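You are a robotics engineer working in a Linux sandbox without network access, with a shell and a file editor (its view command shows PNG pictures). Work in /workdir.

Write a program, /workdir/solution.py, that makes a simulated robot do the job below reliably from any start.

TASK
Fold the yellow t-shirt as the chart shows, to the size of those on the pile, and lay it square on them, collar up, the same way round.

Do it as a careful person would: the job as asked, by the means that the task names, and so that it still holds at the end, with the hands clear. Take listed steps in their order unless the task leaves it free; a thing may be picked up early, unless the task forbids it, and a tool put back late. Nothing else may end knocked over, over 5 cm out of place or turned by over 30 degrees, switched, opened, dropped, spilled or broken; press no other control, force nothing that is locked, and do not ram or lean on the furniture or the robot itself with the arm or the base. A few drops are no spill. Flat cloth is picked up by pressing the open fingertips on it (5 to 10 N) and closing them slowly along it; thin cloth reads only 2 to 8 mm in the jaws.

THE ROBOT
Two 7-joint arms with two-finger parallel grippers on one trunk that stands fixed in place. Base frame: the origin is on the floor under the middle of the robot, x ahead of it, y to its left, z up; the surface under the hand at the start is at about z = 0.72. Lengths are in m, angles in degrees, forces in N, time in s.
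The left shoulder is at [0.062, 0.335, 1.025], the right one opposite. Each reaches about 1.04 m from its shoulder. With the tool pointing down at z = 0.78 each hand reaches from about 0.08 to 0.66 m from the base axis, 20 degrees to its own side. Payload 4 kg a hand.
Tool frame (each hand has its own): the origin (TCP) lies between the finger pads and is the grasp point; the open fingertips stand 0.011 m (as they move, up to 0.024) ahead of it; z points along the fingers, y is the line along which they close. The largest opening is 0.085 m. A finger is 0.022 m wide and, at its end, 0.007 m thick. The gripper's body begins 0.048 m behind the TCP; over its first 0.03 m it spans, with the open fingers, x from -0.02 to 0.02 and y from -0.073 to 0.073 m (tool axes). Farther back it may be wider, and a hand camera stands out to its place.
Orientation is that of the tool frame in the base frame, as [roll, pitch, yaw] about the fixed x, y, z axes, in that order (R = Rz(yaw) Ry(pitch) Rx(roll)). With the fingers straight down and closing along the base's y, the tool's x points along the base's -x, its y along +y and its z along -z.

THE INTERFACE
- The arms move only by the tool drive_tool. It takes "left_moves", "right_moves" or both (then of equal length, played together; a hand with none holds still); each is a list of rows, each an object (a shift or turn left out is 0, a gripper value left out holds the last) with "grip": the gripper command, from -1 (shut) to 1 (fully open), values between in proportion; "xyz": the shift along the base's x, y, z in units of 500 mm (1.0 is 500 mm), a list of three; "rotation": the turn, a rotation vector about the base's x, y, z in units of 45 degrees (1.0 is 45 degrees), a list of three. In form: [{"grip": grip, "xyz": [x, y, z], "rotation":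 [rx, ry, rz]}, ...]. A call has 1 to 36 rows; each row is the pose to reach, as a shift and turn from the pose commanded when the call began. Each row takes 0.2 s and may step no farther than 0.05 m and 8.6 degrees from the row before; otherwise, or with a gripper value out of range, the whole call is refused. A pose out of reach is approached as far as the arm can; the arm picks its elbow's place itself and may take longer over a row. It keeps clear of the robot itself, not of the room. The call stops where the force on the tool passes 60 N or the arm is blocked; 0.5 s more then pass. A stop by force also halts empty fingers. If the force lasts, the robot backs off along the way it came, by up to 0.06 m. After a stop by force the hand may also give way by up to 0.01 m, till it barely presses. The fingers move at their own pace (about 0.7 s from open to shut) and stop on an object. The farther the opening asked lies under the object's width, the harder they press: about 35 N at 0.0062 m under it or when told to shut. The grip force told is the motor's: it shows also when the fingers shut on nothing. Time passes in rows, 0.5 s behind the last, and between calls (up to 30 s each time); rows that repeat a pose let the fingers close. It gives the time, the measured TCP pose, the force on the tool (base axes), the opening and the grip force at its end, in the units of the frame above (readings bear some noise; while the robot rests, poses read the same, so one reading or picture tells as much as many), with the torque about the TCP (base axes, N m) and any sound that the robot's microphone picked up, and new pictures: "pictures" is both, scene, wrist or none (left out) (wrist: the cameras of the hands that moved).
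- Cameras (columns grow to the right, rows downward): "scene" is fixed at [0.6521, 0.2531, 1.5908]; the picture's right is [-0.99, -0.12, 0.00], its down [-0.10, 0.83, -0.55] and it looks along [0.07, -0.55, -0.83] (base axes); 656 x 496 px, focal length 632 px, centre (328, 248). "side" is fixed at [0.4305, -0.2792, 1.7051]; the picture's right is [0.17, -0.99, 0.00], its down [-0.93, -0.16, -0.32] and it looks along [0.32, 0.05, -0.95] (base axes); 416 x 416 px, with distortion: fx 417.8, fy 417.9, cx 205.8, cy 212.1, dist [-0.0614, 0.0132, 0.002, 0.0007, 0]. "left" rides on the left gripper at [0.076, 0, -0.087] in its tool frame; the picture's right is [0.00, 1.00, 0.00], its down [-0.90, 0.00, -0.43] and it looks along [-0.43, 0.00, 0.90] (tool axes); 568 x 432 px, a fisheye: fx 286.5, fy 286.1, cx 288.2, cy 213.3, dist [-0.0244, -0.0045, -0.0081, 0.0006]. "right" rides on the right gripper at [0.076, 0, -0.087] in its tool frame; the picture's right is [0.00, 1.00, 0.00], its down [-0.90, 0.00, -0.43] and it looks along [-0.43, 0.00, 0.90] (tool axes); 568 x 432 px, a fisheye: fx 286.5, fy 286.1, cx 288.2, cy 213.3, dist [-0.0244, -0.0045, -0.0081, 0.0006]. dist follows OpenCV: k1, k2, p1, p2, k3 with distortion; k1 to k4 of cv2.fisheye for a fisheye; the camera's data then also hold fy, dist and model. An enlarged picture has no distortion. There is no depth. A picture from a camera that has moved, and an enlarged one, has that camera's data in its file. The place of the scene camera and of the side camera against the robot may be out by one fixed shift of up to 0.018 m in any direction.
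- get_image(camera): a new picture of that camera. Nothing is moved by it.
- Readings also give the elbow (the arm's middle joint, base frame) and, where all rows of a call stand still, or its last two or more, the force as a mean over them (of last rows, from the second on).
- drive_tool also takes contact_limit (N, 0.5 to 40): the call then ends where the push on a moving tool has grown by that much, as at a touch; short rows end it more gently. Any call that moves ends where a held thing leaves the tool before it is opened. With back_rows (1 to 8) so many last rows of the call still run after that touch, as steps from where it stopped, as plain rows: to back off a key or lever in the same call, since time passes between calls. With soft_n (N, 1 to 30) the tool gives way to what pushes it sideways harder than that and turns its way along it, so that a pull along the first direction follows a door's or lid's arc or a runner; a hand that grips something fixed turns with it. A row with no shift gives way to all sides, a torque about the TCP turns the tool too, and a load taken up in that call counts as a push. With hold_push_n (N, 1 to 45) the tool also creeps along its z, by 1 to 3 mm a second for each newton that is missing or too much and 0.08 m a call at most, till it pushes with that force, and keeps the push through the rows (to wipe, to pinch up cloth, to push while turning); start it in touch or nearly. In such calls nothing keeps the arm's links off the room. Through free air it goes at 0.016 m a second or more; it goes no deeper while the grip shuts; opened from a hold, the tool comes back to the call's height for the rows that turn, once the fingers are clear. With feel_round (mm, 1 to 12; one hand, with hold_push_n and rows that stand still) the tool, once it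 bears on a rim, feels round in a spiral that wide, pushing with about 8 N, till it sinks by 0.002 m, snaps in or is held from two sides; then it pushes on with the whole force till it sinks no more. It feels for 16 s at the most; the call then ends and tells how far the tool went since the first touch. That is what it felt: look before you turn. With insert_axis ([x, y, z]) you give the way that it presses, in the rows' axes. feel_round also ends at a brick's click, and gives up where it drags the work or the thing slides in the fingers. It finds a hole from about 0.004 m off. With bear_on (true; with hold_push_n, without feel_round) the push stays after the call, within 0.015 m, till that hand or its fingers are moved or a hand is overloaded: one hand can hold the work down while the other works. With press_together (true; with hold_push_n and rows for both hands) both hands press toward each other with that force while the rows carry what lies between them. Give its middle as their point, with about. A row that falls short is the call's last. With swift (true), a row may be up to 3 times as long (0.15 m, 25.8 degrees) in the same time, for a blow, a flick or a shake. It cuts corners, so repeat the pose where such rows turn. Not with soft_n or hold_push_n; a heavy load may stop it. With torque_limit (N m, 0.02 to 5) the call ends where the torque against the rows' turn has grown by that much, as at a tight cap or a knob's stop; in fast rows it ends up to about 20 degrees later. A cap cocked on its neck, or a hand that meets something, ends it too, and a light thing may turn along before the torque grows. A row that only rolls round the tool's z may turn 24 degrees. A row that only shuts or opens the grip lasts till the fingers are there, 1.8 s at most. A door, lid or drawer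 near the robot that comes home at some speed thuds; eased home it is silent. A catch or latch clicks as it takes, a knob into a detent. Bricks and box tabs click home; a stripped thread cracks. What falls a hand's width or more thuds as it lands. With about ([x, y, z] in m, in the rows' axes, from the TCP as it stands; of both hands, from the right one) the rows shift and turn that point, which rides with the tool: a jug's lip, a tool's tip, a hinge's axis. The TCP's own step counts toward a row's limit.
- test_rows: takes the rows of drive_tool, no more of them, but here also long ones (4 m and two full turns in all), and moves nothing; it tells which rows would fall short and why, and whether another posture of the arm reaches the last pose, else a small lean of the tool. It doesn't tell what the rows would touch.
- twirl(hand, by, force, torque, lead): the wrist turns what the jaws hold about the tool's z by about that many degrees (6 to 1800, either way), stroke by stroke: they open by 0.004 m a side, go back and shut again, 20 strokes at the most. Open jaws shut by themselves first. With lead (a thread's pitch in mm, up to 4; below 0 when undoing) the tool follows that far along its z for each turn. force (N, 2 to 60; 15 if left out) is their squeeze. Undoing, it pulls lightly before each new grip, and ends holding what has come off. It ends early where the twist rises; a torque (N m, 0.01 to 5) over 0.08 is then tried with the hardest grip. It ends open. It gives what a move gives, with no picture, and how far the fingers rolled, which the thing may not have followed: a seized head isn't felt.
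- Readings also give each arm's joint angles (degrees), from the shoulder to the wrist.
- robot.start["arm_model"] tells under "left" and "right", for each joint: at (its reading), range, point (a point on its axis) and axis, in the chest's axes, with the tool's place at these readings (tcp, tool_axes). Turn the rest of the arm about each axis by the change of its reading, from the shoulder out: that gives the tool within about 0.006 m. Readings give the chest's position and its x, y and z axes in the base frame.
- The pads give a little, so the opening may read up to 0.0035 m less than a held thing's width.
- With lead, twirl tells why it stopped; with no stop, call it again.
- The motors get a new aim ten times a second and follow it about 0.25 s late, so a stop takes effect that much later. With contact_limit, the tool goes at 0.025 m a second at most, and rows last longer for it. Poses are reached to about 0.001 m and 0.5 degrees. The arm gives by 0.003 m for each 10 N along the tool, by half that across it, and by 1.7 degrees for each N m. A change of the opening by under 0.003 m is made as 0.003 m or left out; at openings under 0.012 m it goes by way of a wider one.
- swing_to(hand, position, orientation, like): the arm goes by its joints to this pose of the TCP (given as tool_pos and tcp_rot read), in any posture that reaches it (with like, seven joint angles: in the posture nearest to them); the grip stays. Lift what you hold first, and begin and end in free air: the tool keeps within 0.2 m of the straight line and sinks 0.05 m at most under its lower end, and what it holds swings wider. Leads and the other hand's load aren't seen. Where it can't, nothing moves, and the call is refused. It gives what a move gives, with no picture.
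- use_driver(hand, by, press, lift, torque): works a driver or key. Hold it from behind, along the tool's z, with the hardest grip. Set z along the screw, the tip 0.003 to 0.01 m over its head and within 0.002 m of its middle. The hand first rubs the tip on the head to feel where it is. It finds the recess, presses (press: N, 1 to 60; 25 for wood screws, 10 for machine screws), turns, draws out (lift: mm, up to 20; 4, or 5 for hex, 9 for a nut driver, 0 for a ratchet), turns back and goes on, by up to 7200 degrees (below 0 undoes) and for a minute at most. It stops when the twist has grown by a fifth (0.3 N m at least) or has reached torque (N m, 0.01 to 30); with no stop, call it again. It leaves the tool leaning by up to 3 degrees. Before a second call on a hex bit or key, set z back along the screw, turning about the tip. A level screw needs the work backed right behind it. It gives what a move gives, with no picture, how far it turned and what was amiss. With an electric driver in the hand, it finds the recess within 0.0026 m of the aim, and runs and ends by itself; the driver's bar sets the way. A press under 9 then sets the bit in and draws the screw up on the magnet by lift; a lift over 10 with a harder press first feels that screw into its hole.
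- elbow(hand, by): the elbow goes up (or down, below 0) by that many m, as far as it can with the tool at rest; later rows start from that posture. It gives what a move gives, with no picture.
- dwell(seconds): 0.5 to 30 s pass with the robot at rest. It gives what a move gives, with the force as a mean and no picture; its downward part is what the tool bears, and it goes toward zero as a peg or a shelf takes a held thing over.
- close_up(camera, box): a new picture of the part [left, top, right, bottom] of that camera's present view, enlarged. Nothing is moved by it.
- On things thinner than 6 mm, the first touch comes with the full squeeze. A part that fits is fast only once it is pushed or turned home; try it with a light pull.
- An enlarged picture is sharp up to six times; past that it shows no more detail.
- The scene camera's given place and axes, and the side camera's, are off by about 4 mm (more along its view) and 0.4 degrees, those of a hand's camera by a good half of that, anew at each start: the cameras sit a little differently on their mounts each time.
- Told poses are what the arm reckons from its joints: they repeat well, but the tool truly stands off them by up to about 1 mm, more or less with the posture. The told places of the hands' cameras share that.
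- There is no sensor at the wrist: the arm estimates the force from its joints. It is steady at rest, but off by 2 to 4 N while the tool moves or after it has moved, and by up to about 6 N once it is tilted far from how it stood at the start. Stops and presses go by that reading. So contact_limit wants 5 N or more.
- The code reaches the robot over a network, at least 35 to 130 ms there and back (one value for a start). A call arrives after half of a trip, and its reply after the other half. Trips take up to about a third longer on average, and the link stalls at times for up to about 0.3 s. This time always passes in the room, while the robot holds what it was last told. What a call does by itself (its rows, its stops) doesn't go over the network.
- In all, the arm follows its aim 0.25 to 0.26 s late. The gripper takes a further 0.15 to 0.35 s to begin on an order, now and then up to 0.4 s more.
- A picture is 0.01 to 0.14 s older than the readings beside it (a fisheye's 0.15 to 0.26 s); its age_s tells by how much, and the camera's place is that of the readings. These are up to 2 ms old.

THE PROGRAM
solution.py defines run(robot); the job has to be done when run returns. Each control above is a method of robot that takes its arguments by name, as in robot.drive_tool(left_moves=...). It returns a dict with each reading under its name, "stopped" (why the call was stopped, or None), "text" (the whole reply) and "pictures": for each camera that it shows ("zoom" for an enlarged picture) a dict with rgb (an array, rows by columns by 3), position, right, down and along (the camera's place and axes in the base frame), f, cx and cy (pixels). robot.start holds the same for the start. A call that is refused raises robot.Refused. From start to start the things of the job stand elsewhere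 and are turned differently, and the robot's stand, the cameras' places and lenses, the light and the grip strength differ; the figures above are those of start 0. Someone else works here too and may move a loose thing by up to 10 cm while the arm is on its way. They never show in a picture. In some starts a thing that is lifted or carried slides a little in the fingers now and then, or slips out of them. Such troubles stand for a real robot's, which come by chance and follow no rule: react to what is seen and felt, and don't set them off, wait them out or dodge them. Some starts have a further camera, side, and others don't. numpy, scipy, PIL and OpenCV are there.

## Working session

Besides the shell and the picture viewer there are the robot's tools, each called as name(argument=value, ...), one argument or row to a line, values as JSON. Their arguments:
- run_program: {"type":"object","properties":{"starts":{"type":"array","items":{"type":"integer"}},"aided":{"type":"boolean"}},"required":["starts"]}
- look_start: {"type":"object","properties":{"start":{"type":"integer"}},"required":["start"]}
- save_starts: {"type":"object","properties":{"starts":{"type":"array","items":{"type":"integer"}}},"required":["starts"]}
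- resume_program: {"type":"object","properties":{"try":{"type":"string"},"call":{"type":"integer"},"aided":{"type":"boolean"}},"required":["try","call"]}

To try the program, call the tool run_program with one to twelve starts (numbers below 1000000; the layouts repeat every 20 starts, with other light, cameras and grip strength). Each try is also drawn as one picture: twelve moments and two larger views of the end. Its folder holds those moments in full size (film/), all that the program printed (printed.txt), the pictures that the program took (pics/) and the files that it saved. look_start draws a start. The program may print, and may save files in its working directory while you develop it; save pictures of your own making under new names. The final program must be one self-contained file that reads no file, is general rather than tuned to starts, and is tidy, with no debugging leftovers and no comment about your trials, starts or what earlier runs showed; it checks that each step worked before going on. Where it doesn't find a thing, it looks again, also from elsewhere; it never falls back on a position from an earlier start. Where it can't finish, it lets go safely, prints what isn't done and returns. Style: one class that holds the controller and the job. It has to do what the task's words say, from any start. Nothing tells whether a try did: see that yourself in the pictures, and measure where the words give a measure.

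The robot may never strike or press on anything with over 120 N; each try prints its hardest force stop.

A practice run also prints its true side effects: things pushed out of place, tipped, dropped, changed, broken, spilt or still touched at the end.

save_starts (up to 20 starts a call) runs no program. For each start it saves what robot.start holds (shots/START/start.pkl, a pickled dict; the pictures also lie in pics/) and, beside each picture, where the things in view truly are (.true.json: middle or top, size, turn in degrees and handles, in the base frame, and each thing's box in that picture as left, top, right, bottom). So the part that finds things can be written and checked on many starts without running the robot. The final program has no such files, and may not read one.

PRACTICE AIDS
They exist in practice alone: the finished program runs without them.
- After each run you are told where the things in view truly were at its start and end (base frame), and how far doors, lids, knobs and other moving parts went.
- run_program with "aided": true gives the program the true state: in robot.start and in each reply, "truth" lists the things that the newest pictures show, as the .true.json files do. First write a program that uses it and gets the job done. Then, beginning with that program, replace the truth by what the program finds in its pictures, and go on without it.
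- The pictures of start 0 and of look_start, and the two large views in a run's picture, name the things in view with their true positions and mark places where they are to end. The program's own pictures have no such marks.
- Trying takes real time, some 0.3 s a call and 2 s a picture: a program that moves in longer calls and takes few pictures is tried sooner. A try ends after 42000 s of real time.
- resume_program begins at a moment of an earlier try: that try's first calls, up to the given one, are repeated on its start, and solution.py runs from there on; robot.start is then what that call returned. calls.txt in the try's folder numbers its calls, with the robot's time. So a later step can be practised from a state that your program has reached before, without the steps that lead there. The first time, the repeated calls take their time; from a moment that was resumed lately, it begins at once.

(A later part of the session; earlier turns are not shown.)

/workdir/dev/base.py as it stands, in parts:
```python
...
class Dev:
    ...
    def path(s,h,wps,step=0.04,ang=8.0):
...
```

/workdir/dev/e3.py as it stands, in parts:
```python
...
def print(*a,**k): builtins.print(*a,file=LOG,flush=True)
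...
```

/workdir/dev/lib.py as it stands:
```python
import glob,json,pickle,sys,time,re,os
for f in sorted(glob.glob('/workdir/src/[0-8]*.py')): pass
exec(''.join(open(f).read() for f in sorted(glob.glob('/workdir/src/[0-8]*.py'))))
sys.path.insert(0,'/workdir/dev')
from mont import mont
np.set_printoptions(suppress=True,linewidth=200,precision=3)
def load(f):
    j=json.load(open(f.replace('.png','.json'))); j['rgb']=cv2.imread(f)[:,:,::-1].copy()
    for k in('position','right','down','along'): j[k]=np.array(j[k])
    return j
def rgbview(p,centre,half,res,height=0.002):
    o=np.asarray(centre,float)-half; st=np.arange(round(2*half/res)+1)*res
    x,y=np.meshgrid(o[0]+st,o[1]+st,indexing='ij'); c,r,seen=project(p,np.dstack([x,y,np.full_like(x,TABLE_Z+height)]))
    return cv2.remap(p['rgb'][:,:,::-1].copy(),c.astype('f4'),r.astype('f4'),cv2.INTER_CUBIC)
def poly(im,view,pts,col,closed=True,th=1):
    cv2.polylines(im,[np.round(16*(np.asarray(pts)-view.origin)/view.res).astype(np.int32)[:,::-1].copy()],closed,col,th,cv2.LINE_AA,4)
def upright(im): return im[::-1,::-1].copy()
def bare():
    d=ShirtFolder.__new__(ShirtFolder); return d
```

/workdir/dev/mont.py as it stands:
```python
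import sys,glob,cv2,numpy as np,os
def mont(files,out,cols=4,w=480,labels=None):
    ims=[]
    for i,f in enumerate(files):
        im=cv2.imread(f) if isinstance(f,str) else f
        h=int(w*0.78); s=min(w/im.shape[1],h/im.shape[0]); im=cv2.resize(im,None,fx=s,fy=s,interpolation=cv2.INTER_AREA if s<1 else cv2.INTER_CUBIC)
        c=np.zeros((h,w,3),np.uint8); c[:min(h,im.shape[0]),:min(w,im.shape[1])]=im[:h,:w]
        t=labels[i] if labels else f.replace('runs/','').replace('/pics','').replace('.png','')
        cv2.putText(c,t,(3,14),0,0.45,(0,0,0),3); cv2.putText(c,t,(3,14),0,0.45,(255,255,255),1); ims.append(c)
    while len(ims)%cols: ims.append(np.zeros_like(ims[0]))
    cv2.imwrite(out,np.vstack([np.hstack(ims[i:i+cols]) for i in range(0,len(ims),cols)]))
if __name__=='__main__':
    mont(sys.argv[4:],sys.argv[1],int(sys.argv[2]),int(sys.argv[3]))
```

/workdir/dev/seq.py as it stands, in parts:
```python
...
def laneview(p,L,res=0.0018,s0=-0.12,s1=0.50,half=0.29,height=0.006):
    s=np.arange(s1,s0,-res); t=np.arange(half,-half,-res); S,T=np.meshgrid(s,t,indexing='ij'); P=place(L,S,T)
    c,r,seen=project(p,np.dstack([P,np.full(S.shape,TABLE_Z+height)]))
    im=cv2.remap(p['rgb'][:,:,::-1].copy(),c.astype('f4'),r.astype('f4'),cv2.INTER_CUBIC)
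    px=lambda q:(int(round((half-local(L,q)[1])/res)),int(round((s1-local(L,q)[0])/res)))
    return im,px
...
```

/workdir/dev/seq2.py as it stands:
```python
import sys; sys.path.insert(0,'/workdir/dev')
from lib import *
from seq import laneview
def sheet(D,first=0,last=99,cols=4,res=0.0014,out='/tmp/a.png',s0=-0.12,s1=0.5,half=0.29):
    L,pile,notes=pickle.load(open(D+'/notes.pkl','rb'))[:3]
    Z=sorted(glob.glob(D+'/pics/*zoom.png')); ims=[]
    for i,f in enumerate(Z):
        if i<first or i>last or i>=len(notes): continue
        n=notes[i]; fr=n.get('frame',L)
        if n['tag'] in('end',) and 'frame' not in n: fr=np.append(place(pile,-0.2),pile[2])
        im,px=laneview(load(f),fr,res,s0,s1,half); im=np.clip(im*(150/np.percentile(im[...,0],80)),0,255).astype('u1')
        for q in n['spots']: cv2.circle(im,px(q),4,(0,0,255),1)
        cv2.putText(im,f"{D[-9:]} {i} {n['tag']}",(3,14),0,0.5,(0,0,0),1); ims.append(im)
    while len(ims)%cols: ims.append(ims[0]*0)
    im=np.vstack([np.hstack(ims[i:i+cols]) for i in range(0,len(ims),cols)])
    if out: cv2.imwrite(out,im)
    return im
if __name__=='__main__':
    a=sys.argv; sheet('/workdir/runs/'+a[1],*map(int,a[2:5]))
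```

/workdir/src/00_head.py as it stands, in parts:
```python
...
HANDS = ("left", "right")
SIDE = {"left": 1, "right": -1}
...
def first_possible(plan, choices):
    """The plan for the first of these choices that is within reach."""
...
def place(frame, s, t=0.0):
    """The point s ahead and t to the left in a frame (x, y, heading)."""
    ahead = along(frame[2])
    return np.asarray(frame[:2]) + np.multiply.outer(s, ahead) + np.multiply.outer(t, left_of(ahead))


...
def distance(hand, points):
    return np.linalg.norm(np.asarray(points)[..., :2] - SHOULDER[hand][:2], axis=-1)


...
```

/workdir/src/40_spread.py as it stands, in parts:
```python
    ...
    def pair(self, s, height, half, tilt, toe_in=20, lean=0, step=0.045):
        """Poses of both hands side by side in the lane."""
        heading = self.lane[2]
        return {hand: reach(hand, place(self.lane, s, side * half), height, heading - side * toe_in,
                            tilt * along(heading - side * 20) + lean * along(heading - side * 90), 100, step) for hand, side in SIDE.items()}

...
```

View /tmp/a.png

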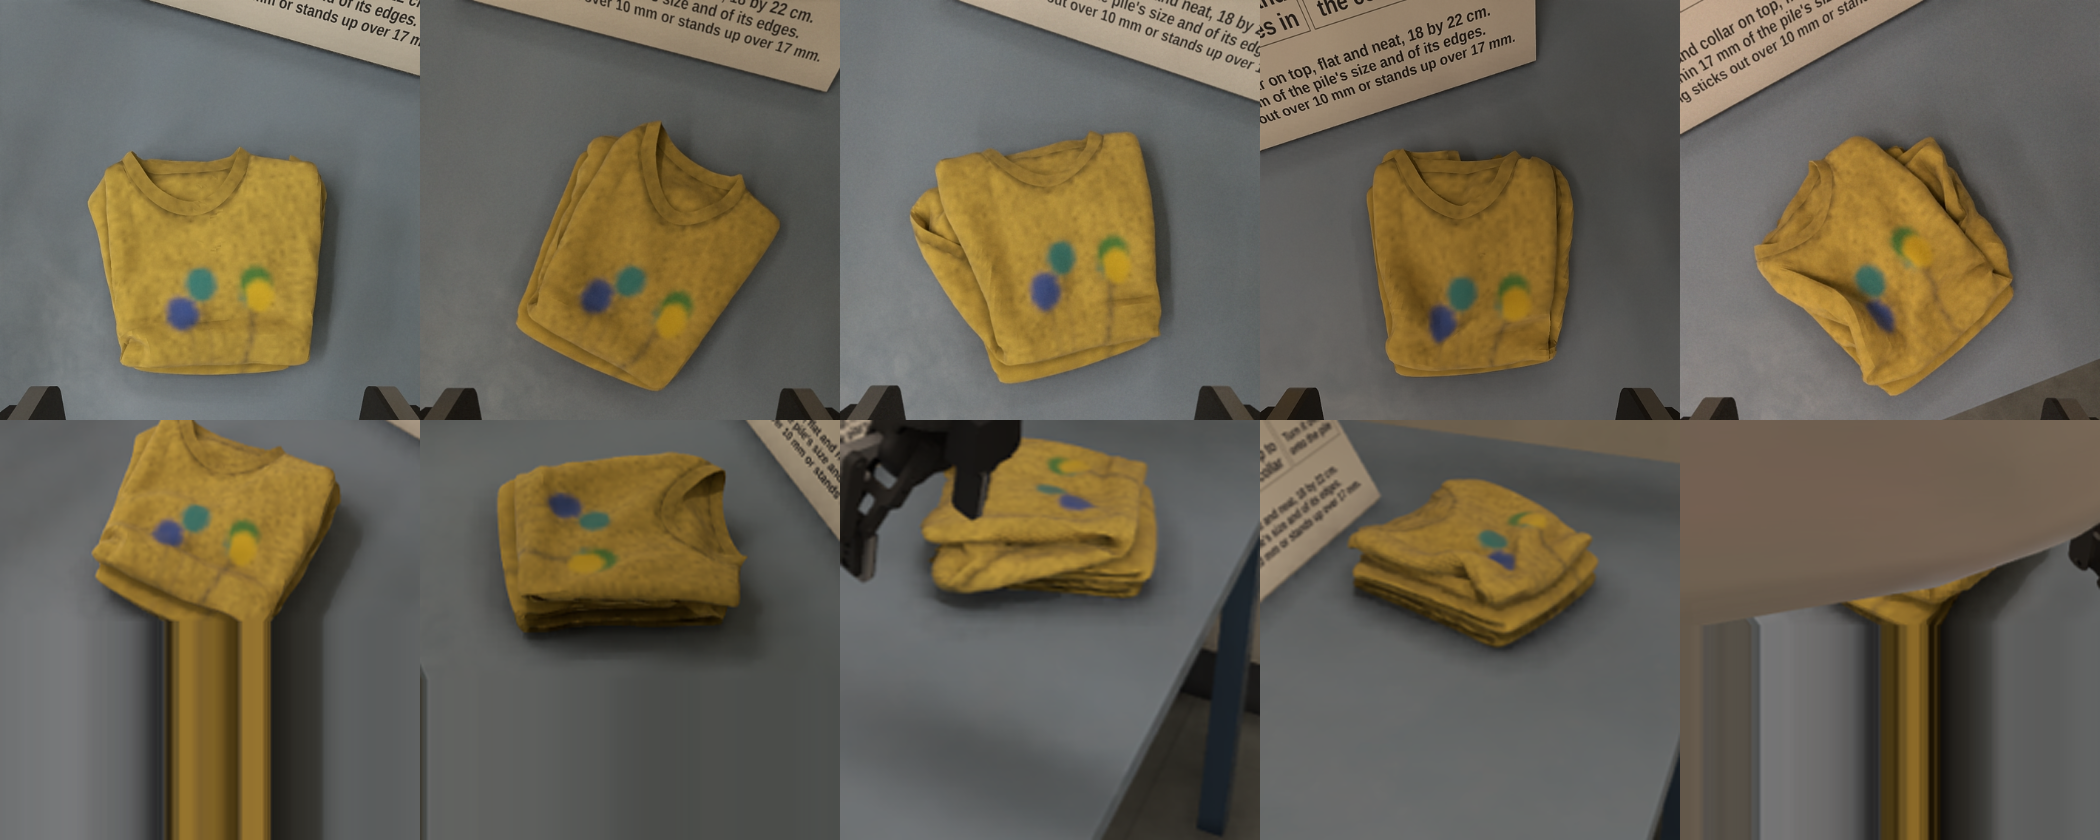

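```bash
cd /workdir; head -30 runs/012_start7/log.txt | cut -c1-150; echo; cat dev/e7.py | head -70; python3 - <<'E'
import sys; sys.path.insert(0,'/workdir/dev')
from lib import *
for n in range(20):
    T=[t for f in glob.glob(f'shots/{n}/pics/*.true.json') for t in (lambda j:j if isinstance(j,list) else j.get('things',j.get('truth',[])))(json.load(open(f))) if t['name'].startswith('folded')]
    if not T: print(n,'-'); continue
    t=max(T,key=lambda t:t['centre'][2]); p=np.append(t['centre'][:2],t['yaw']+90)
    print(n,p.round(3),[round(float(distance(h,place(p,0.085,SIDE[h]*0.065))),3) for h in HANDS])
E
```

```text
== thin
home 3r 4s t=1 L(.510,.268,1.028) F(0,0,-0) w85.3 J(-19,26,-41,81,17,79,157) e0.39 R(.500,-.292,1.063) F(-1,2,-2) w85.3 J(-33,30,-64,78,27,88,151) e-0
swing 30s t=14 left True (42,50,46,75,-36,70,-83) (.308,.120,1.293) 
swing 13s t=20 right True (-3,52,-45,73,36,69,48) (.388,-.355,1.288) 
home 1r 4s t=21 L(.600,.150,.861) F(-1,1,-1) w0.0 J(41,49,46,74,-36,71,-84) e0.12 R(.600,-.150,.860) F(-2,-0,-2) w0.0 J(-3,51,-45,72,35,71,48) e-0.35
test 7r 8s t=23 L(.605,.071,.861) F(0,25,-1) w0.0 J(44,51,45,68,-39,74,-91) e0.10 R(.605,-.063,.858) F(-0,-25,-2) w0.0 J(5,55,-46,64,35,72,43) e-0.31
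  !! ['(.600,.020,.860)', '(.600,-.020,.860)'] None | left hand out of reach, approached as far as the arm can: row 6 (row 6: the arm would meet the o
J [44.0, 51.3, 44.6, 67.9, -38.7, 73.5, -91.3] [5.2, 54.7, -45.5, 64.5, 35.3, 72.1, 42.7]
== thin lean
home 3r 4s t=24 L(.600,.135,.910) F(-0,-1,-2) w0.0 J(42,46,47,69,-33,78,-88) e0.13 R(.599,-.128,.910) F(-0,1,-0) w0.0 J(-0,49,-46,66,34,78,48) e-0.34
swing 7s t=26 left True (36,48,49,81,-52,74,-67) (.322,.151,1.301) 
swing 6s t=28 right True (-17,53,-54,78,30,62,55) (.376,-.434,1.282) 
home 1r 3s t=28 L(.600,.150,.861) F(0,1,-1) w0.0 J(36,48,50,80,-52,74,-67) e0.15 R(.600,-.150,.860) F(0,0,-0) w0.0 J(-17,53,-54,78,30,62,55) e-0.43
test 7r 7s t=30 L(.608,.031,.862) F(2,31,0) w0.0 J(42,51,47,73,-57,73,-79) e0.11 R(.608,-.029,.859) F(-1,-31,-2) w0.0 J(-4,57,-54,71,30,60,47) e-0.37
J [42.3, 51.2, 47.2, 73.4, -56.8, 73.2, -79.2] [-4.5, 56.7, -53.7, 70.8, 30.5, 59.5, 47.0]
== wide
home 5r 5s t=32 L(.599,.090,.911) F(0,-1,-1) w0.0 J(40,46,50,73,-50,78,-78) e0.14 R(.600,-.090,.911) F(-1,2,-2) w0.0 J(-9,51,-55,70,28,68,51) e-0.39
swing 15s t=36 left True (24,37,6,87,-0,47,-20) (.293,.234,1.362) 
swing 13s t=40 right True (22,37,3,87,2,47,-22) (.296,-.241,1.362) 
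home 1r 2s t=40 L(.600,.149,.859) F(-0,-2,-0) w0.0 J(24,37,6,87,-0,47,-20) e0.23 R(.600,-.149,.859) F(-2,0,-1) w0.0 J(22,37,2,86,2,47,-21) e-0.24
test 7r 5s t=42 L(.600,.068,.860) F(1,0,1) w0.0 J(32,41,6,79,0,52,-28) e0.19 R(.601,-.068,.860) F(-1,1,-1) w0.0 J(30,41,4,79,3,52,-29) e-0.20
  !! ['(.600,.020,.860)', '(.600,-.020,.860)'] stopped in row 6 (left hand): the arm was blocked (arm near the other arm); the commanded pose is now t
J [31.9, 40.8, 6.5, 78.9, 0.3, 51.6, -27.7] [30.2, 40.8, 3.5, 78.6, 2.9, 51.8, -29.0]
== wide lean
home 3r 4s t=44 L(.600,.149,.910) F(-0,0,-0) w0.0 J(24,33,6,83,-0,55,-19) e0.24 R(.600,-.149,.910) F(-1,2,-3) w0.0 J(22,34,3,82,2,55,-21) e-0.25
swing 6s t=46 left True (1,36,-10,94,-19,39,5) (.307,.330,1.366) 
swing 9s t=48 right True (0,36,-11,93,-19,39,4) (.308,-.333,1.365) 
home 1r 2s t=48 L(.600,.150,.860) F(-1,1,-2) w0.0 J(1,36,-10,94,-19,39,5) e0.33 R(.600,-.150,.860) F(-0,1,-1) w0.0 J(1,36,-11,93,-19,39,4) e-0.33
test 7r 6s t=50 L(.606,.025,.859) F(1,23,1) w0.0 J(16,40,-8,86,-18,38,-8) e0.26 R(.606,-.025,.859) F(0,-22,-1) w0.0 J(15,40,-8,86,-18,38,-9) e-0.26
J [15.6, 39.9, -7.9, 86.4, -18.4, 37.9, -8.1] [15.3, 39.9, -8.5, 86.5, -17.7, 37.5, -8.7]


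# layout: F pinch toe-in, inset, draw, hang toe-in, last toe-in, splay | swing | yaw force,width | transfer bite, beyond
VAR={7:(45,0.018,0.004,90,90,0, 30, 6,0.085, 0.03,0.02,1), 0:(45,0.018,0.004,90,130,40, 0, 10,0.085, 0.04,0.0,1),
     10:(45,0.018,0.004,45,45,0, 30, 6,0.06, 0.03,0.0,0), 19:(45,0.014,0.008,90,90,0, 0, 4,0.085, 0.04,0.02,0),
     27:(45,0.018,0.004,90,130,40, 0, 8,0.085, 0.03,0.02,0), 20:(45,0.022,0.004,90,90,0, 30, 6,0.085, 0.025,0.0,0),
     1:(45,0.018,0.004,90,110,20, 0, 6,0.085, 0.03,0.02,1), 30:(45,0.014,0.004,20,20,0, 20, 12,0.07, 0.035,0.01,1)}
def truth(d,tag):
    T=[t for t in d.truth if 'lies_open' in t]
    if T:
        T=T[0]; log('TRUTH',tag,'open',T['lies_open'],'top',T['top_z'],'own',[r3(local(d.lane,p[:2])) for p in T['own_corners']],'neck',r3(local(d.lane,T['neck'][:2])) if 'neck' in T else None)
NOTES=[]
def dump(d): pickle.dump((d.lane,d.pile,NOTES),open('notes.pkl','wb'))
def picture(self,hand):
    o=self.robot.get_image(camera=hand); self.truth=o.get('truth',[]); self.cam=hand; return o['pictures'][hand]
ShirtFolder.picture=picture
def hanging(self):
    self.robot.get_image(camera='scene')
ShirtFolder.hanging=hanging
_pinch=ShirtFolder.pinch
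def pinch(self,grips,*a,**k):
    if NOTES: NOTES[-1]['spots']+=[g[1].tip[:2] for g in grips.values()]; dump(self)
    log('GRIPS',*['%s f%.0f s%s'%(h[0],g[0].facing,r0(g[0].slant)) for h,g in grips.items()])
    return _pinch(self,grips,*a,**k)
ShirtFolder.pinch=pinch
def see(d,tag,middle=None,height=0.54,thick=0.004):
    view,m=d.see_shirt(place(d.lane,0.21) if middle is None else middle,height,thick); truth(d,tag)
    d.robot.close_up(camera=d.cam,box=[149,0,429,280]); NOTES.append(dict(tag=tag,spots=[])); dump(d)
    return view,m
def spread(d,toe,inset,draw,hang,last,splay):
    L=d.lane; view,m=see(d,'heap',d.shirt_at,0.45,0.01); st='H'; cycles=0
    while cycles<5:
        cycles+=1; pts=cells_of(view,m); P=local(L,pts)
        try:
            if st=='H':
                a,b=widest_pair(pts); h=angle_of(a-b)
                d.take_corners([corner_toward(pts,h),corner_toward(pts,h+180)],0.018); d.lay_down(d.hold_up(0.2),0.05); nxt='N'
            elif st in('N','S'):
                if st=='N':
                    q=pts[P[:,0]<P[:,0].min()+0.20]; C=[corner_toward(q,L[2]+85),corner_toward(pts,L[2]-130)]
                else:
                    q=pts[P[:,0]>P[:,0].max()-0.20]; C=[corner_toward(q,L[2]+70),corner_toward(q,L[2]-70)]
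                d.take_corners(C,0.010,draw=0.016); half=d.hold_up(0.24); log('HALF %.3f'%half); d.lay_down(half,0.02); nxt='F'
            else:
                q=pts[P[:,0]>P[:,0].max()-0.17]; C=[corner_toward(q,L[2]+k*45) for k in(1,-1)]
                d.take_corners(C,inset,toe,draw); half=d.hold_up(0.17,hang); log('HALF %.3f'%half); d.lay_down(half,0.025,hang,last,splay); nxt='S'
        except Setback as e:
            log('SETBACK',e); d.let_go(); nxt=st
        view,m=see(d,st)
        if m.sum()*view.res**2<0.05: nxt='H'
        if st=='F' and nxt=='S':
            fr,o=fit_shirt(view,m,L[2]); rms=np.sqrt(np.mean(o**2)); log('FIT',r3(local(L,fr[:2])),fr[2]-L[2],'rms %.4f'%rms)
            if rms<0.011 or cycles>=5: return view,m,fr
        st=nxt
    raise Setback('not spread')
def edges(view,m,fr):
    P=local(fr,cells_of(view,m)); log('EDGES',[r0([1000*outermost(P,s,k) for s in np.arange(0.02,0.43,0.04)]) for k in(1,-1)])
def twice(d,f,*a):
    try: f(*a); return True
    except Setback as x: log('SETBACK',x); d.let_go(); return False
def trial(robot):
    V=VAR.get(start_no(),VAR[7]); swing_,force,yw,bite,beyond,pull=V[6:]
    d=ShirtFolder(robot); o=d.survey(); log('PILE',r3(d.pile),'EDGE',r3(d.edge),'LANE',r3(d.lane),r3(o[4]),'SHIRT',r3(d.shirt_at))
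    view,m,fr=spread(d,*V[:6])
    if pull: twice(d,d.pull_sleeves,fr,cells_of(view,m)); view,m=see(d,'pull'); fr,o=fit_shirt(view,m,fr[2])
    edges(view,m,fr)
    first=-1
    for side in(first,-first):
        for k in range(2):
            ok=twice(d,d.fold_side,fr,cells_of(view,m),side,0.012 if side==first else 0.02,swing_)
            view,m=see(d,'side%+d'%side,thick=0.007)
0 [  0.693  -0.445 -15.   ] [1.037, 0.726]
1 [  0.4   -0.53 -28.  ] [0.953, 0.486]
2 -
3 [  0.521  -0.565 -40.   ] [1.064, 0.591]
4 [  0.401  -0.587 -55.   ] [1.048, 0.496]
5 [  0.451  -0.47  -43.   ] [0.951, 0.477]
6 [ 0.664 -0.294 20.   ] [0.85, 0.706]
7 [ 0.645 -0.344  2.   ] [0.902, 0.676]
8 [  0.698  -0.276 -20.   ] [0.937, 0.697]
9 -
10 [  0.672  -0.328 -12.   ] [0.936, 0.686]
11 [ 0.713 -0.107 19.   ] [0.793, 0.778]
12 [ 0.724 -0.128 -7.   ] [0.857, 0.751]
13 [  0.453  -0.515 -56.   ] [1.009, 0.484]
14 [  0.703   0.064 -31.   ] [0.791, 0.743]
15 -
16 [0.738 0.114 1.   ] [0.776, 0.854]
17 [  0.499  -0.426 -54.   ] [0.955, 0.481]
18 -
19 [ 0.621 -0.153  3.   ] [0.764, 0.66]
```

```bash
cd /workdir; grep -v TRUTH runs/014_start31/log.txt | sed -n '28,80p' | cut -c1-200 | sed 's/ J([^)]*)//g'; grep -v TRUTH runs/014_start23/log.txt | grep -A22 STRIP | cut -c1-200 | sed 's/ J([^)]*)//g'
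```

```text
 hold_up 14r 88s t=81 L(.750,.392,1.211) F(1,-4,2) w3.6 R(.750,.139,1.213) F(2,2,-2) w3.2
 hold_up 1r 55s t=83 L(.749,.410,1.210) F(1,-6,2) w3.6 R(.748,.121,1.211) F(0,6,-1) w3.6
HALF 0.134 -> 0.137
 lay_down 31r 182s t=91 L(.491,.433,.784) F(-0,-1,2) w27.5 R(.491,.096,.783) F(2,1,-0) w28.4
 look_from 10r 10s t=94 L(.537,.267,1.140) F(-0,-2,4) w84.8 R(.581,-.187,1.041) F(1,-0,0) w85.1
 swing 9s t=97 left True (17,6,8,85,3,66,-10) 
FIT True (-.000,.004) 2 err 0.0046 hem 0.008
EDGES -1 ['(152,154,157,155,156,156,182,207,216,168,100)', '(151,154,158,159,161,162,176,222,225,174,92)'] (.021,.151,.000,.333,.229,.004) hem 0.008
GRIPS l f2 s(26,1) r f2 s(42,2)
 approach 14r 15s t=102 L(.841,.056,.754) F(1,-2,3) w40.0 R(.527,.119,.757) F(1,2,-0) w40.3
 pinch 10r 78s t=104 L(.841,.070,.727) F(-1,-2,4) w2.3 R(.529,.137,.729) F(0,0,4) w2.0
 carry_over 10r 105s t=108 R(.524,.214,.738) F(3,3,0) w2.0 L(.831,.307,.738) F(0,-5,6) w2.3
 carry_over 6r 73s t=110 L(.828,.352,.777) F(-0,-3,2) w27.5 R(.524,.242,.778) F(3,3,-1) w28.1
 look_from 12r 18s t=113 L(.537,.264,1.140) F(0,-3,2) w85.1 R(.580,-.185,1.040) F(1,1,-1) w85.1
EDGES -1 ['(150,152,153,153,154,154,186,211,210,162,92)', '(95,94,93,89,87,86,82,80,81,78,72)'] () hem 0.008
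EDGES 1 ['(150,155,154,154,154,154,152,192,216,170,102)', '(92,92,92,89,86,86,83,82,83,81,75)'] (.036,.153,.000,.333,.220,.007) hem 0.014
GRIPS r f27 s(39,20) l f3 s(16,1)
 approach 18r 19s t=118 R(.514,.416,.757) F(1,2,0) w39.6 L(.815,.500,.752) F(1,-2,2) w39.6
 pinch 10r 85s t=120 R(.523,.404,.730) F(0,2,2) w2.0 L(.819,.486,.726) F(-0,-2,5) w1.6
 carry_over 10r 95s t=124 R(.528,.320,.738) F(2,1,-2) w2.0 L(.828,.262,.744) F(0,-1,2) w1.6
 carry_over 6r 40s t=126 R(.530,.291,.779) F(0,1,-3) w28.1 L(.831,.217,.785) F(1,-1,3) w28.4
 look_from 13r 10s t=129 L(.536,.266,1.141) F(1,-3,4) w85.1 R(.580,-.185,1.040) F(1,0,-2) w85.1
EDGES 1 ['(92,100,108,108,106,106,104,102,96,98,94)', '(86,88,88,86,86,86,83,82,83,81,74)'] () hem 0.008
STRIP (.212,.021) 3 (.421,.189)
GRIPS r f93 s(4,26) l f93 s(6,-14)
 approach 15r 10s t=133 R(.505,.217,.756) F(-1,-1,1) w45.2 L(.506,.338,.755) F(0,-0,3) w44.8
 pinch 11r 73s t=136 R(.523,.218,.728) F(-0,-0,4) w3.2 L(.524,.338,.726) F(-0,-1,8) w2.3
 fold_hem 15r 105s t=140 L(.539,.338,.896) F(0,-1,0) w2.0 R(.546,.218,.897) F(1,-2,-1) w3.2
COLLAR (.014,.000)
 carry_over 9r 94s t=143 L(.751,.348,.748) F(1,-2,3) w2.0 R(.757,.229,.753) F(-1,-0,-0) w3.2
 carry_over 6r 49s t=145 R(.802,.230,.800) F(1,-0,-3) w28.1 L(.796,.350,.789) F(2,-1,1) w28.1
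 look_from 13r 17s t=148 L(.536,.265,1.141) F(0,-2,4) w84.8 R(.580,-.186,1.041) F(0,-0,-0) w85.1
PACKET (.674,.286,4.718) (.212,.189) over (1,2,9,4)
 approach 11r 8s t=151 L(.673,.286,.778) F(2,-4,2) w84.8 R(.574,-.165,1.040) F(-0,-2,-0) w85.1
 slide 2r 66s t=154 L(.674,.286,.730) F(2,-3,5) w85.1
 slide 26r 238s t=160 L(.631,.205,.727) F(0,-2,9) w86.0
 slide 2r 35s t=161 L(.629,.205,.774) F(0,-2,1) w84.8
 look_from 17r 13s t=165 L(.479,.205,1.048) F(2,-3,2) w84.8 R(.593,-.245,1.040) F(1,1,0) w85.1
PACKET (.623,.206,178.000) (.213,.192) over (3,2,9,5)
 look_from 5r 6s t=168 R(.633,-.138,1.060) F(1,2,0) w85.1 L(.599,.321,1.037) F(-1,-2,3) w84.8
PILE2 (.713,-.107,18.978)
GRIPS r f72 s(3,43) l f112 s(-3,-21)
 approach 18r 12s t=173 R(.724,.125,.763) F(1,-2,-0) w55.3 L(.725,.283,.756) F(0,-2,0) w54.7
 pinch 11r 104s t=176 R(.703,.132,.733) F(1,-2,3) w6.5 L(.708,.275,.729) F(4,-0,10) w7.2
 carry_to_pile 27r 266s t=182 L(.815,.002,.996) F(1,-4,4) w6.5 R(.860,-.131,.999) F(-1,-1,-2) w6.5
 carry_to_pile 14r 148s t=186 L(.618,-.065,.778) F(2,-3,6) w6.5 R(.663,-.199,.780) F(2,0,1) w6.5
 carry_to_pile 6r 60s t=188 L(.575,-.079,.823) F(1,-2,3) w28.4 R(.621,-.213,.825) F(-0,-1,-2) w28.4
 look_from 18r 13s t=193 R(.631,-.135,1.060) F(1,2,-0) w85.1 L(.600,.324,1.040) F(0,-2,2) w85.1
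OVER (-8,21,-3,23) True
STACK end centre (-.005,-.003) corners ['(.101,.098)', '(-.097,.085)', '(-.096,-.095)', '(.096,-.102)'] neck (.097,.020) {'top_z': 0.798, 'lies_open': 0.3} [('(.000,-.000)', 0), ('(.012,-.005)', -3)]
END 69 min
STRIP (.202,.017) 10 (.421,.190)
GRIPS l f-68 s(14,-22) r f-68 s(-1,15)
 approach 20r 18s t=204 L(.605,-.294,.756) F(0,-0,-0) w44.1 R(.654,-.402,.754) F(-1,1,-0) w44.7
 pinch 11r 56s t=206 L(.621,-.287,.729) F(-0,-1,3) w6.7 R(.672,-.396,.724) F(0,-1,4) w4.1
 fold_hem 14r 142s t=211 L(.637,-.280,.895) F(1,0,-2) w4.1 R(.684,-.391,.890) F(1,-0,-1) w3.5
COLLAR (.001,-.008)
 carry_over 8r 137s t=214 L(.813,-.216,.754) F(0,0,-2) w3.5 R(.855,-.329,.748) F(0,-0,-0) w3.5
 carry_over 6r 54s t=216 L(.855,-.200,.799) F(1,0,-3) w27.5 R(.897,-.313,.796) F(0,-1,0) w27.5
 look_from 17r 15s t=221 R(.661,-.322,1.140) F(0,-1,0) w85.3 L(.593,.415,1.040) F(-1,-1,-0) w85.3
PACKET (.777,-.301,18.491) (.209,.204) over (3,14,9,9)
 approach 11r 9s t=224 R(.777,-.301,.779) F(-0,-1,-0) w85.3 L(.550,.555,1.040) F(-0,-1,-1) w85.3
 slide 2r 49s t=227 R(.778,-.302,.728) F(-1,-0,4) w85.3
 slide 25r 194s t=233 R(.708,-.323,.725) F(-1,-0,8) w87.3
 slide 2r 22s t=234 R(.705,-.323,.769) F(0,-1,-1) w85.3
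  !! ['(.708,-.323,.775)'] stopped in row 2 (right hand): the held thing left the tool; the commanded pose is now the measured one | right joints allow a turn about the tool's z of: [340.0, -60.0] sto
 look_from 18r 13s t=238 R(.558,-.354,1.050) F(-1,-1,1) w85.3 L(.598,.279,1.040) F(-1,1,-0) w85.3
PACKET (.707,-.319,190.000) (.213,.202) over (6,11,7,8)
 look_from 6r 7s t=241 R(.444,-.523,1.059) F(-0,-1,0) w85.3 L(.549,.103,1.041) F(-1,0,0) w85.3
PILE2 (.512,-.575,-31.322)
GRIPS l f-56 s(25,-56) r f-40 s(13,-25)
 approach 14r 15s t=245 L(.791,-.217,.765) F(0,1,-2) w54.8 R(.813,-.358,.760) F(-0,-0,-0) w55.1
 pinch 11r 69s t=248 L(.773,-.229,.731) F(3,2,0) w0.0 R(.799,-.378,.731) F(-1,-1,6) w7.2
 let_go 5r 43s t=250 L(.773,-.229,.779) F(1,0,-3) w40.0 R(.798,-.377,.774) F(-1,-0,1) w40.0
```

```bash
cd /workdir; cat dev/seq.py | head -20; python3 - <<'E'
import sys; sys.path.insert(0,'/workdir/dev')
from seq2 import *
rows=[[],[],[]]
for n,i in ((31,5),(28,5),(26,7),(35,5),(29,8),(23,9)):
    D=f'/workdir/runs/014_start{n}'; L,pile,notes=pickle.load(open(D+'/notes.pkl','rb')); Z=sorted(glob.glob(D+'/pics/*zoom.png'))
    def T(f,s0,s1):
        im,px=laneview(load(f),L,0.00085,s0,s1,0.145); return np.clip(im*(190/np.percentile(im[...,0],99.5)),0,255).astype('u1'),px
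    im,px=T(Z[i],-0.05,0.46)
    for q in notes[i]['spots']: cv2.circle(im,px(q),5,(0,0,255),1)
    rows[0].append(im); rows[2].append(T(Z[i+1],0.0,0.32)[0])
    A=[f for f in sorted(glob.glob(D+'/pics/*.png')) if Z[i]<f<Z[i+1]]; rows[1].append(T(A[-2],0.0,0.32)[0])
cv2.imwrite('/tmp/a.png',np.vstack([np.hstack(r) for r in rows]))
E
```

```text
import sys; sys.path.insert(0,'/workdir/dev')
from lib import *
def laneview(p,L,res=0.0018,s0=-0.12,s1=0.50,half=0.29,height=0.006):
    s=np.arange(s1,s0,-res); t=np.arange(half,-half,-res); S,T=np.meshgrid(s,t,indexing='ij'); P=place(L,S,T)
    c,r,seen=project(p,np.dstack([P,np.full(S.shape,TABLE_Z+height)]))
    im=cv2.remap(p['rgb'][:,:,::-1].copy(),c.astype('f4'),r.astype('f4'),cv2.INTER_CUBIC)
    px=lambda q:(int(round((half-local(L,q)[1])/res)),int(round((s1-local(L,q)[0])/res)))
    return im,px
if __name__=='__main__':
    run=sys.argv[1]; rows=[]
    for n in sys.argv[2:]:
        D=f'/workdir/runs/{run}_start{n}'; L,notes=pickle.load(open(D+'/notes.pkl','rb'))
        F=sorted(f for f in glob.glob(D+'/pics/*.png') if '000_' not in f and 'zoom' not in f)[4:]; ims=[]
        for i,f in enumerate(F[:7]):
            if i==0 and len(F)>1 and '-all' not in sys.argv: continue
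            im,px=laneview(load(f),L); im=np.clip(im*1.25,0,255).astype('u1')
            if i<len(notes):
                for q in notes[i][1:]: cv2.circle(im,px(q),4,(0,0,255),1)
            cv2.putText(im,f'{n} after {notes[i-1][0]}',(3,14),0,0.5,(0,0,0),1); ims.append(im)
        while len(ims)<6: ims.append(ims[0]*0)
```

View /tmp/a.png

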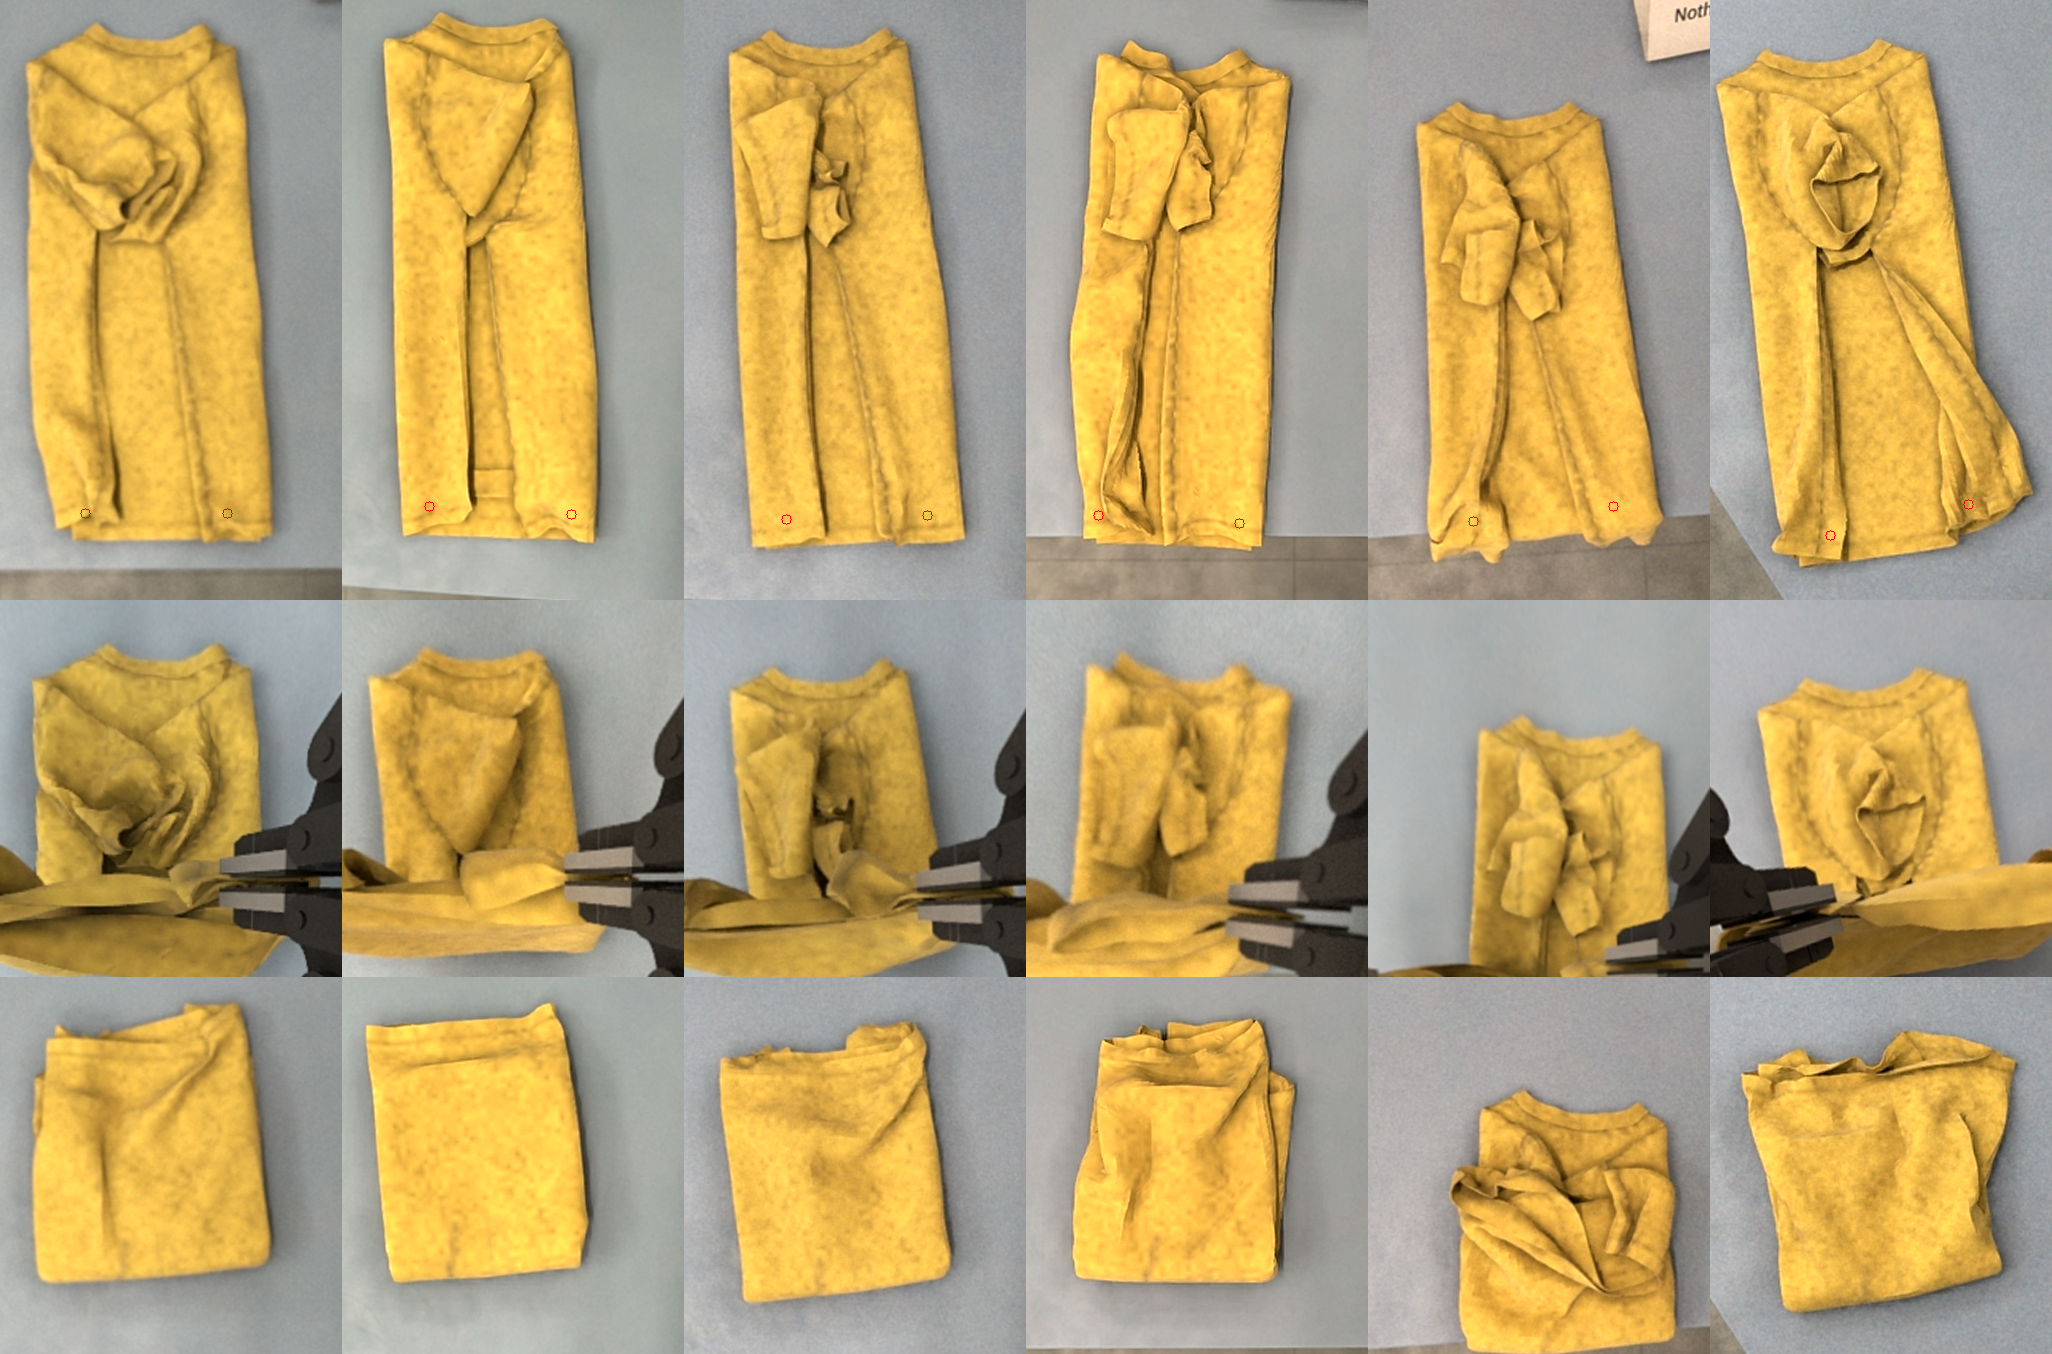

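```bash
cd /workdir; for n in 31 28 26 35 29 23 36; do echo == $n; grep TRUTH runs/014_start$n/log.txt | sed 's/[][]//g; s/'"'"'//g' | cut -c7-140 | sed -n '3,12p'; done; python3 - <<'E'
import sys; sys.path.insert(0,'/workdir/dev')
from lib import *
for n in (29,36,23,35,37):
    d=bare(); d.lane,d.pile,_=pickle.load(open(f'runs/014_start{n}/notes.pkl','rb'))
    print(n,first_possible(lambda far:(d.pair(far,0.48,0.143,45,0),far)[1],np.arange(0.5,0.2,-0.01)))
E
```

```text
== 31
T open 0.61 top 0.764 own (.156,-.093), (.216,.181), (.400,.157), (.437,-.173) neck (.329,.055)
F open 0.93 top 0.743 own (.019,-.133), (.013,.153), (.321,.228), (.323,-.199) neck (.434,.012)
side open 0.72 top 0.757 own (.011,-.046), (.011,.150), (.321,.228), (.299,.046) neck (.433,.011)
side open 0.55 top 0.771 own (.008,-.039), (.028,.064), (.322,.014), (.298,.047) neck (.433,.011)
hem open 0.27 top 0.766 own (.301,-.023), (.266,.091), (.160,.008), (.132,.039) neck (.266,.002)
yaw open 0.28 top 0.768 own (.010,.003), (.028,-.119), (.141,-.050), (.165,-.087) neck (.040,-.031)
end open 0.3 top 0.798 own (.285,-.258), (.337,-.437), (.235,-.363), (.206,-.412) neck (.298,-.321)
== 28
T open 0.86 top 0.751 own (.299,-.178), (.336,.113), (.038,.251), (.035,-.191) neck (-.066,.039)
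G open 0.91 top 0.751 own (.008,-.139), (.029,.138), (.372,.168), (.355,-.206) neck (.434,.010)
side open 0.66 top 0.748 own (.001,-.019), (.029,.135), (.372,.168), (.322,.101) neck (.435,.012)
side open 0.47 top 0.754 own (.001,-.013), (.034,.042), (.367,-.018), (.320,.075) neck (.435,.013)
hem open 0.24 top 0.76 own (.272,.023), (.252,.060), (.197,-.012), (.148,.081) neck (.264,.021)
yaw open 0.24 top 0.76 own (.001,-.045), (.019,-.081), (.083,-.016), (.118,-.115) neck (.012,-.041)
end open 0.27 top 0.803 own (.264,-.398), (.186,-.498), (.209,-.383), (.129,-.451) neck (.243,-.435)
== 26
T open 0.65 top 0.758 own (.210,-.172), (.124,.104), (.359,.235), (.448,-.137) neck (.340,.097)
F open 0.89 top 0.754 own (.011,-.157), (.014,.150), (.327,.150), (.333,-.200) neck (.426,.005)
T open 0.95 top 0.742 own (.085,-.183), (.059,.128), (.379,.249), (.403,-.225) neck (.475,.018)
F open 0.89 top 0.751 own (.013,-.173), (.005,.134), (.299,.164), (.318,-.159) neck (.422,.014)
side open 0.66 top 0.759 own (.005,-.042), (.004,.127), (.298,.163), (.312,.010) neck (.422,.016)
side open 0.49 top 0.76 own (.002,-.036), (.007,.022), (.353,.086), (.311,.009) neck (.423,.015)
hem open 0.25 top 0.765 own (.281,-.010), (.258,.056), (.182,.090), (.144,.007) neck (.254,.018)
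yaw open 0.25 top 0.758 own (-.014,.008), (-.001,-.058), (.065,-.110), (.111,-.032) neck (.009,-.026)
end open 0.3 top 0.797 own (.169,-.272), (.218,-.440), (.169,-.475), (.138,-.347) neck (.218,-.377)
== 35
T open 0.66 top 0.764 own (.159,-.149), (.152,.149), (.403,.176), (.428,-.192) neck (.369,.037)
F open 0.88 top 0.752 own (-.006,-.128), (.010,.163), (.294,.174), (.289,-.182) neck (.397,.013)
side open 0.63 top 0.76 own (.002,.013), (.010,.161), (.294,.174), (.315,.026) neck (.402,.012)
side open 0.46 top 0.763 own (.001,.018), (.017,.067), (.355,.063), (.312,.009) neck (.403,.011)
hem open 0.25 top 0.772 own (.279,.016), (.264,.048), (.198,.062), (.151,.010) neck (.247,.002)
yaw open 0.25 top 0.766 own (.051,.047), (.060,.005), (.125,-.016), (.177,.028) neck (.086,.054)
end open 0.25 top 0.806 own (.367,-.354), (.311,-.439), (.275,-.410), (.252,-.324) neck (.351,-.358)
== 29
H open 0.6 top 0.764 own (.219,-.189), (.365,.048), (.172,.121), (.039,-.138) neck (.064,.114)
T open 0.67 top 0.768 own (.167,-.165), (.135,.133), (.423,.211), (.417,-.163) neck (.428,.075)
F open 0.87 top 0.752 own (.012,-.163), (.011,.151), (.267,.155), (.326,-.165) neck (.395,.059)
smooth_hem open 0.81 top 0.75 own (.015,-.161), (-.007,.148), (.248,.140), (.282,-.183) neck (.371,.028)
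side open 0.62 top 0.76 own (-.017,-.069), (-.006,.146), (.246,.137), (.257,.017) neck (.369,.027)
side open 0.46 top 0.762 own (-.017,-.067), (-.019,.071), (.253,.070), (.259,.012) neck (.369,.027)
hem open 0.44 top 0.762 own (-.007,-.070), (-.013,.071), (.243,.067), (.249,.008) neck (.360,.023)
hem open 0.24 top 0.784 own (.085,-.064), (.137,.052), (.093,.023), (.094,-.037) neck (.205,-.034)
yaw open 0.25 top 0.774 own (.183,.073), (.107,-.011), (.162,-.013), (.167,.051) neck (.064,.074)
end open 0.27 top 0.818 own (.266,-.224), (.307,-.388), (.275,-.346), (.203,-.293) neck (.291,-.222)
== 23
T open 0.71 top 0.765 own (.167,-.186), (.114,.087), (.390,.229), (.442,-.191) neck (.354,.055)
F open 0.78 top 0.767 own (.013,-.147), (-.001,.121), (.283,.139), (.261,-.153) neck (.373,-.017)
T open 0.92 top 0.756 own (.083,-.167), (.057,.140), (.377,.208), (.400,-.197) neck (.471,.030)
smooth_hem open 0.95 top 0.756 own (.024,-.180), (-.024,.123), (.291,.216), (.362,-.205) neck (.411,.047)
side open 0.72 top 0.756 own (.035,-.131), (-.027,.120), (.289,.217), (.314,.057) neck (.408,.045)
side open 0.72 top 0.756 own (.031,-.110), (-.027,.120), (.289,.217), (.311,.055) neck (.408,.045)
side open 0.72 top 0.751 own (.030,-.113), (-.021,.122), (.292,.217), (.311,.055) neck (.408,.045)
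side open 0.55 top 0.757 own (.030,-.114), (-.013,.053), (.315,.022), (.308,.053) neck (.408,.045)
hem open 0.29 top 0.766 own (.259,-.099), (.248,.082), (.152,-.009), (.145,.023) neck (.244,.015)
yaw open 0.29 top 0.766 own (-.011,.095), (-.021,-.081), (.083,-.004), (.086,-.038) neck (-.009,-.019)
== 36
T open 0.65 top 0.753 own (.165,-.185), (.163,.107), (.415,.221), (.435,-.182) neck (.311,.013)
F open 0.75 top 0.754 own (.005,-.143), (.001,.132), (.295,.153), (.300,-.145) neck (.359,.066)
N open 0.83 top 0.751 own (-.006,-.139), (.258,-.173), (.387,.052), (-.028,.185) neck (.195,.213)
N open 0.62 top 0.757 own (.024,-.232), (.188,-.033), (.025,.208), (.291,-.082) neck (.184,.153)
N open 0.83 top 0.757 own (.292,-.200), (.399,.068), (.173,.186), (.029,-.159) neck (.021,.102)
T open 0.68 top 0.754 own (.146,-.130), (.155,.177), (.442,.203), (.414,-.216) neck (.316,.013)
F open 0.88 top 0.751 own (.014,-.166), (-.004,.106), (.297,.151), (.319,-.151) neck (.417,.026)
side open 0.64 top 0.753 own (-.004,-.054), (-.004,.106), (.297,.151), (.310,.037) neck (.417,.026)
side open 0.5 top 0.755 own (-.006,-.049), (.022,.011), (.314,.120), (.306,.040) neck (.416,.028)
29 0.43999999999999995
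36 0.42999999999999994
23 0.41999999999999993
35 0.44999999999999996
37 0.45999999999999996
```

```bash
cd /workdir; python3 - <<'E'
import sys; sys.path.insert(0,'/workdir/dev')
from lib import *
ims=[]
for n in (0,1,19,20,27,30,7,10):
    F=[f for f in sorted(glob.glob(f'runs/013_start{n}/pics/*scene.png')) if '000_' not in f]; print(n,len(F))
    if len(F)>2: im=cv2.resize(cv2.imread(F[2]),(520,393)); cv2.putText(im,str(n),(5,20),0,0.7,(0,0,255),2); ims.append(im)
while len(ims)%4: ims.append(ims[0]*0)
cv2.imwrite('/tmp/a.png',np.vstack([np.hstack(ims[i:i+4]) for i in range(0,len(ims),4)]))
E
```

```text
0 1
1 1
19 1
20 1
27 1
30 0
7 0
10 0Traceback (most recent call last):
  File "<stdin>", line 8, in <module>
    return _nx.concatenate(arrs, 0, dtype=dtype, casting=casting)
           ~~~~~~~~~~~~~~~^^^^^^^^^^^^^^^^^^^^^^^^^^^^^^^^^^^^^^^
ValueError: need at least one array to concatenate
```

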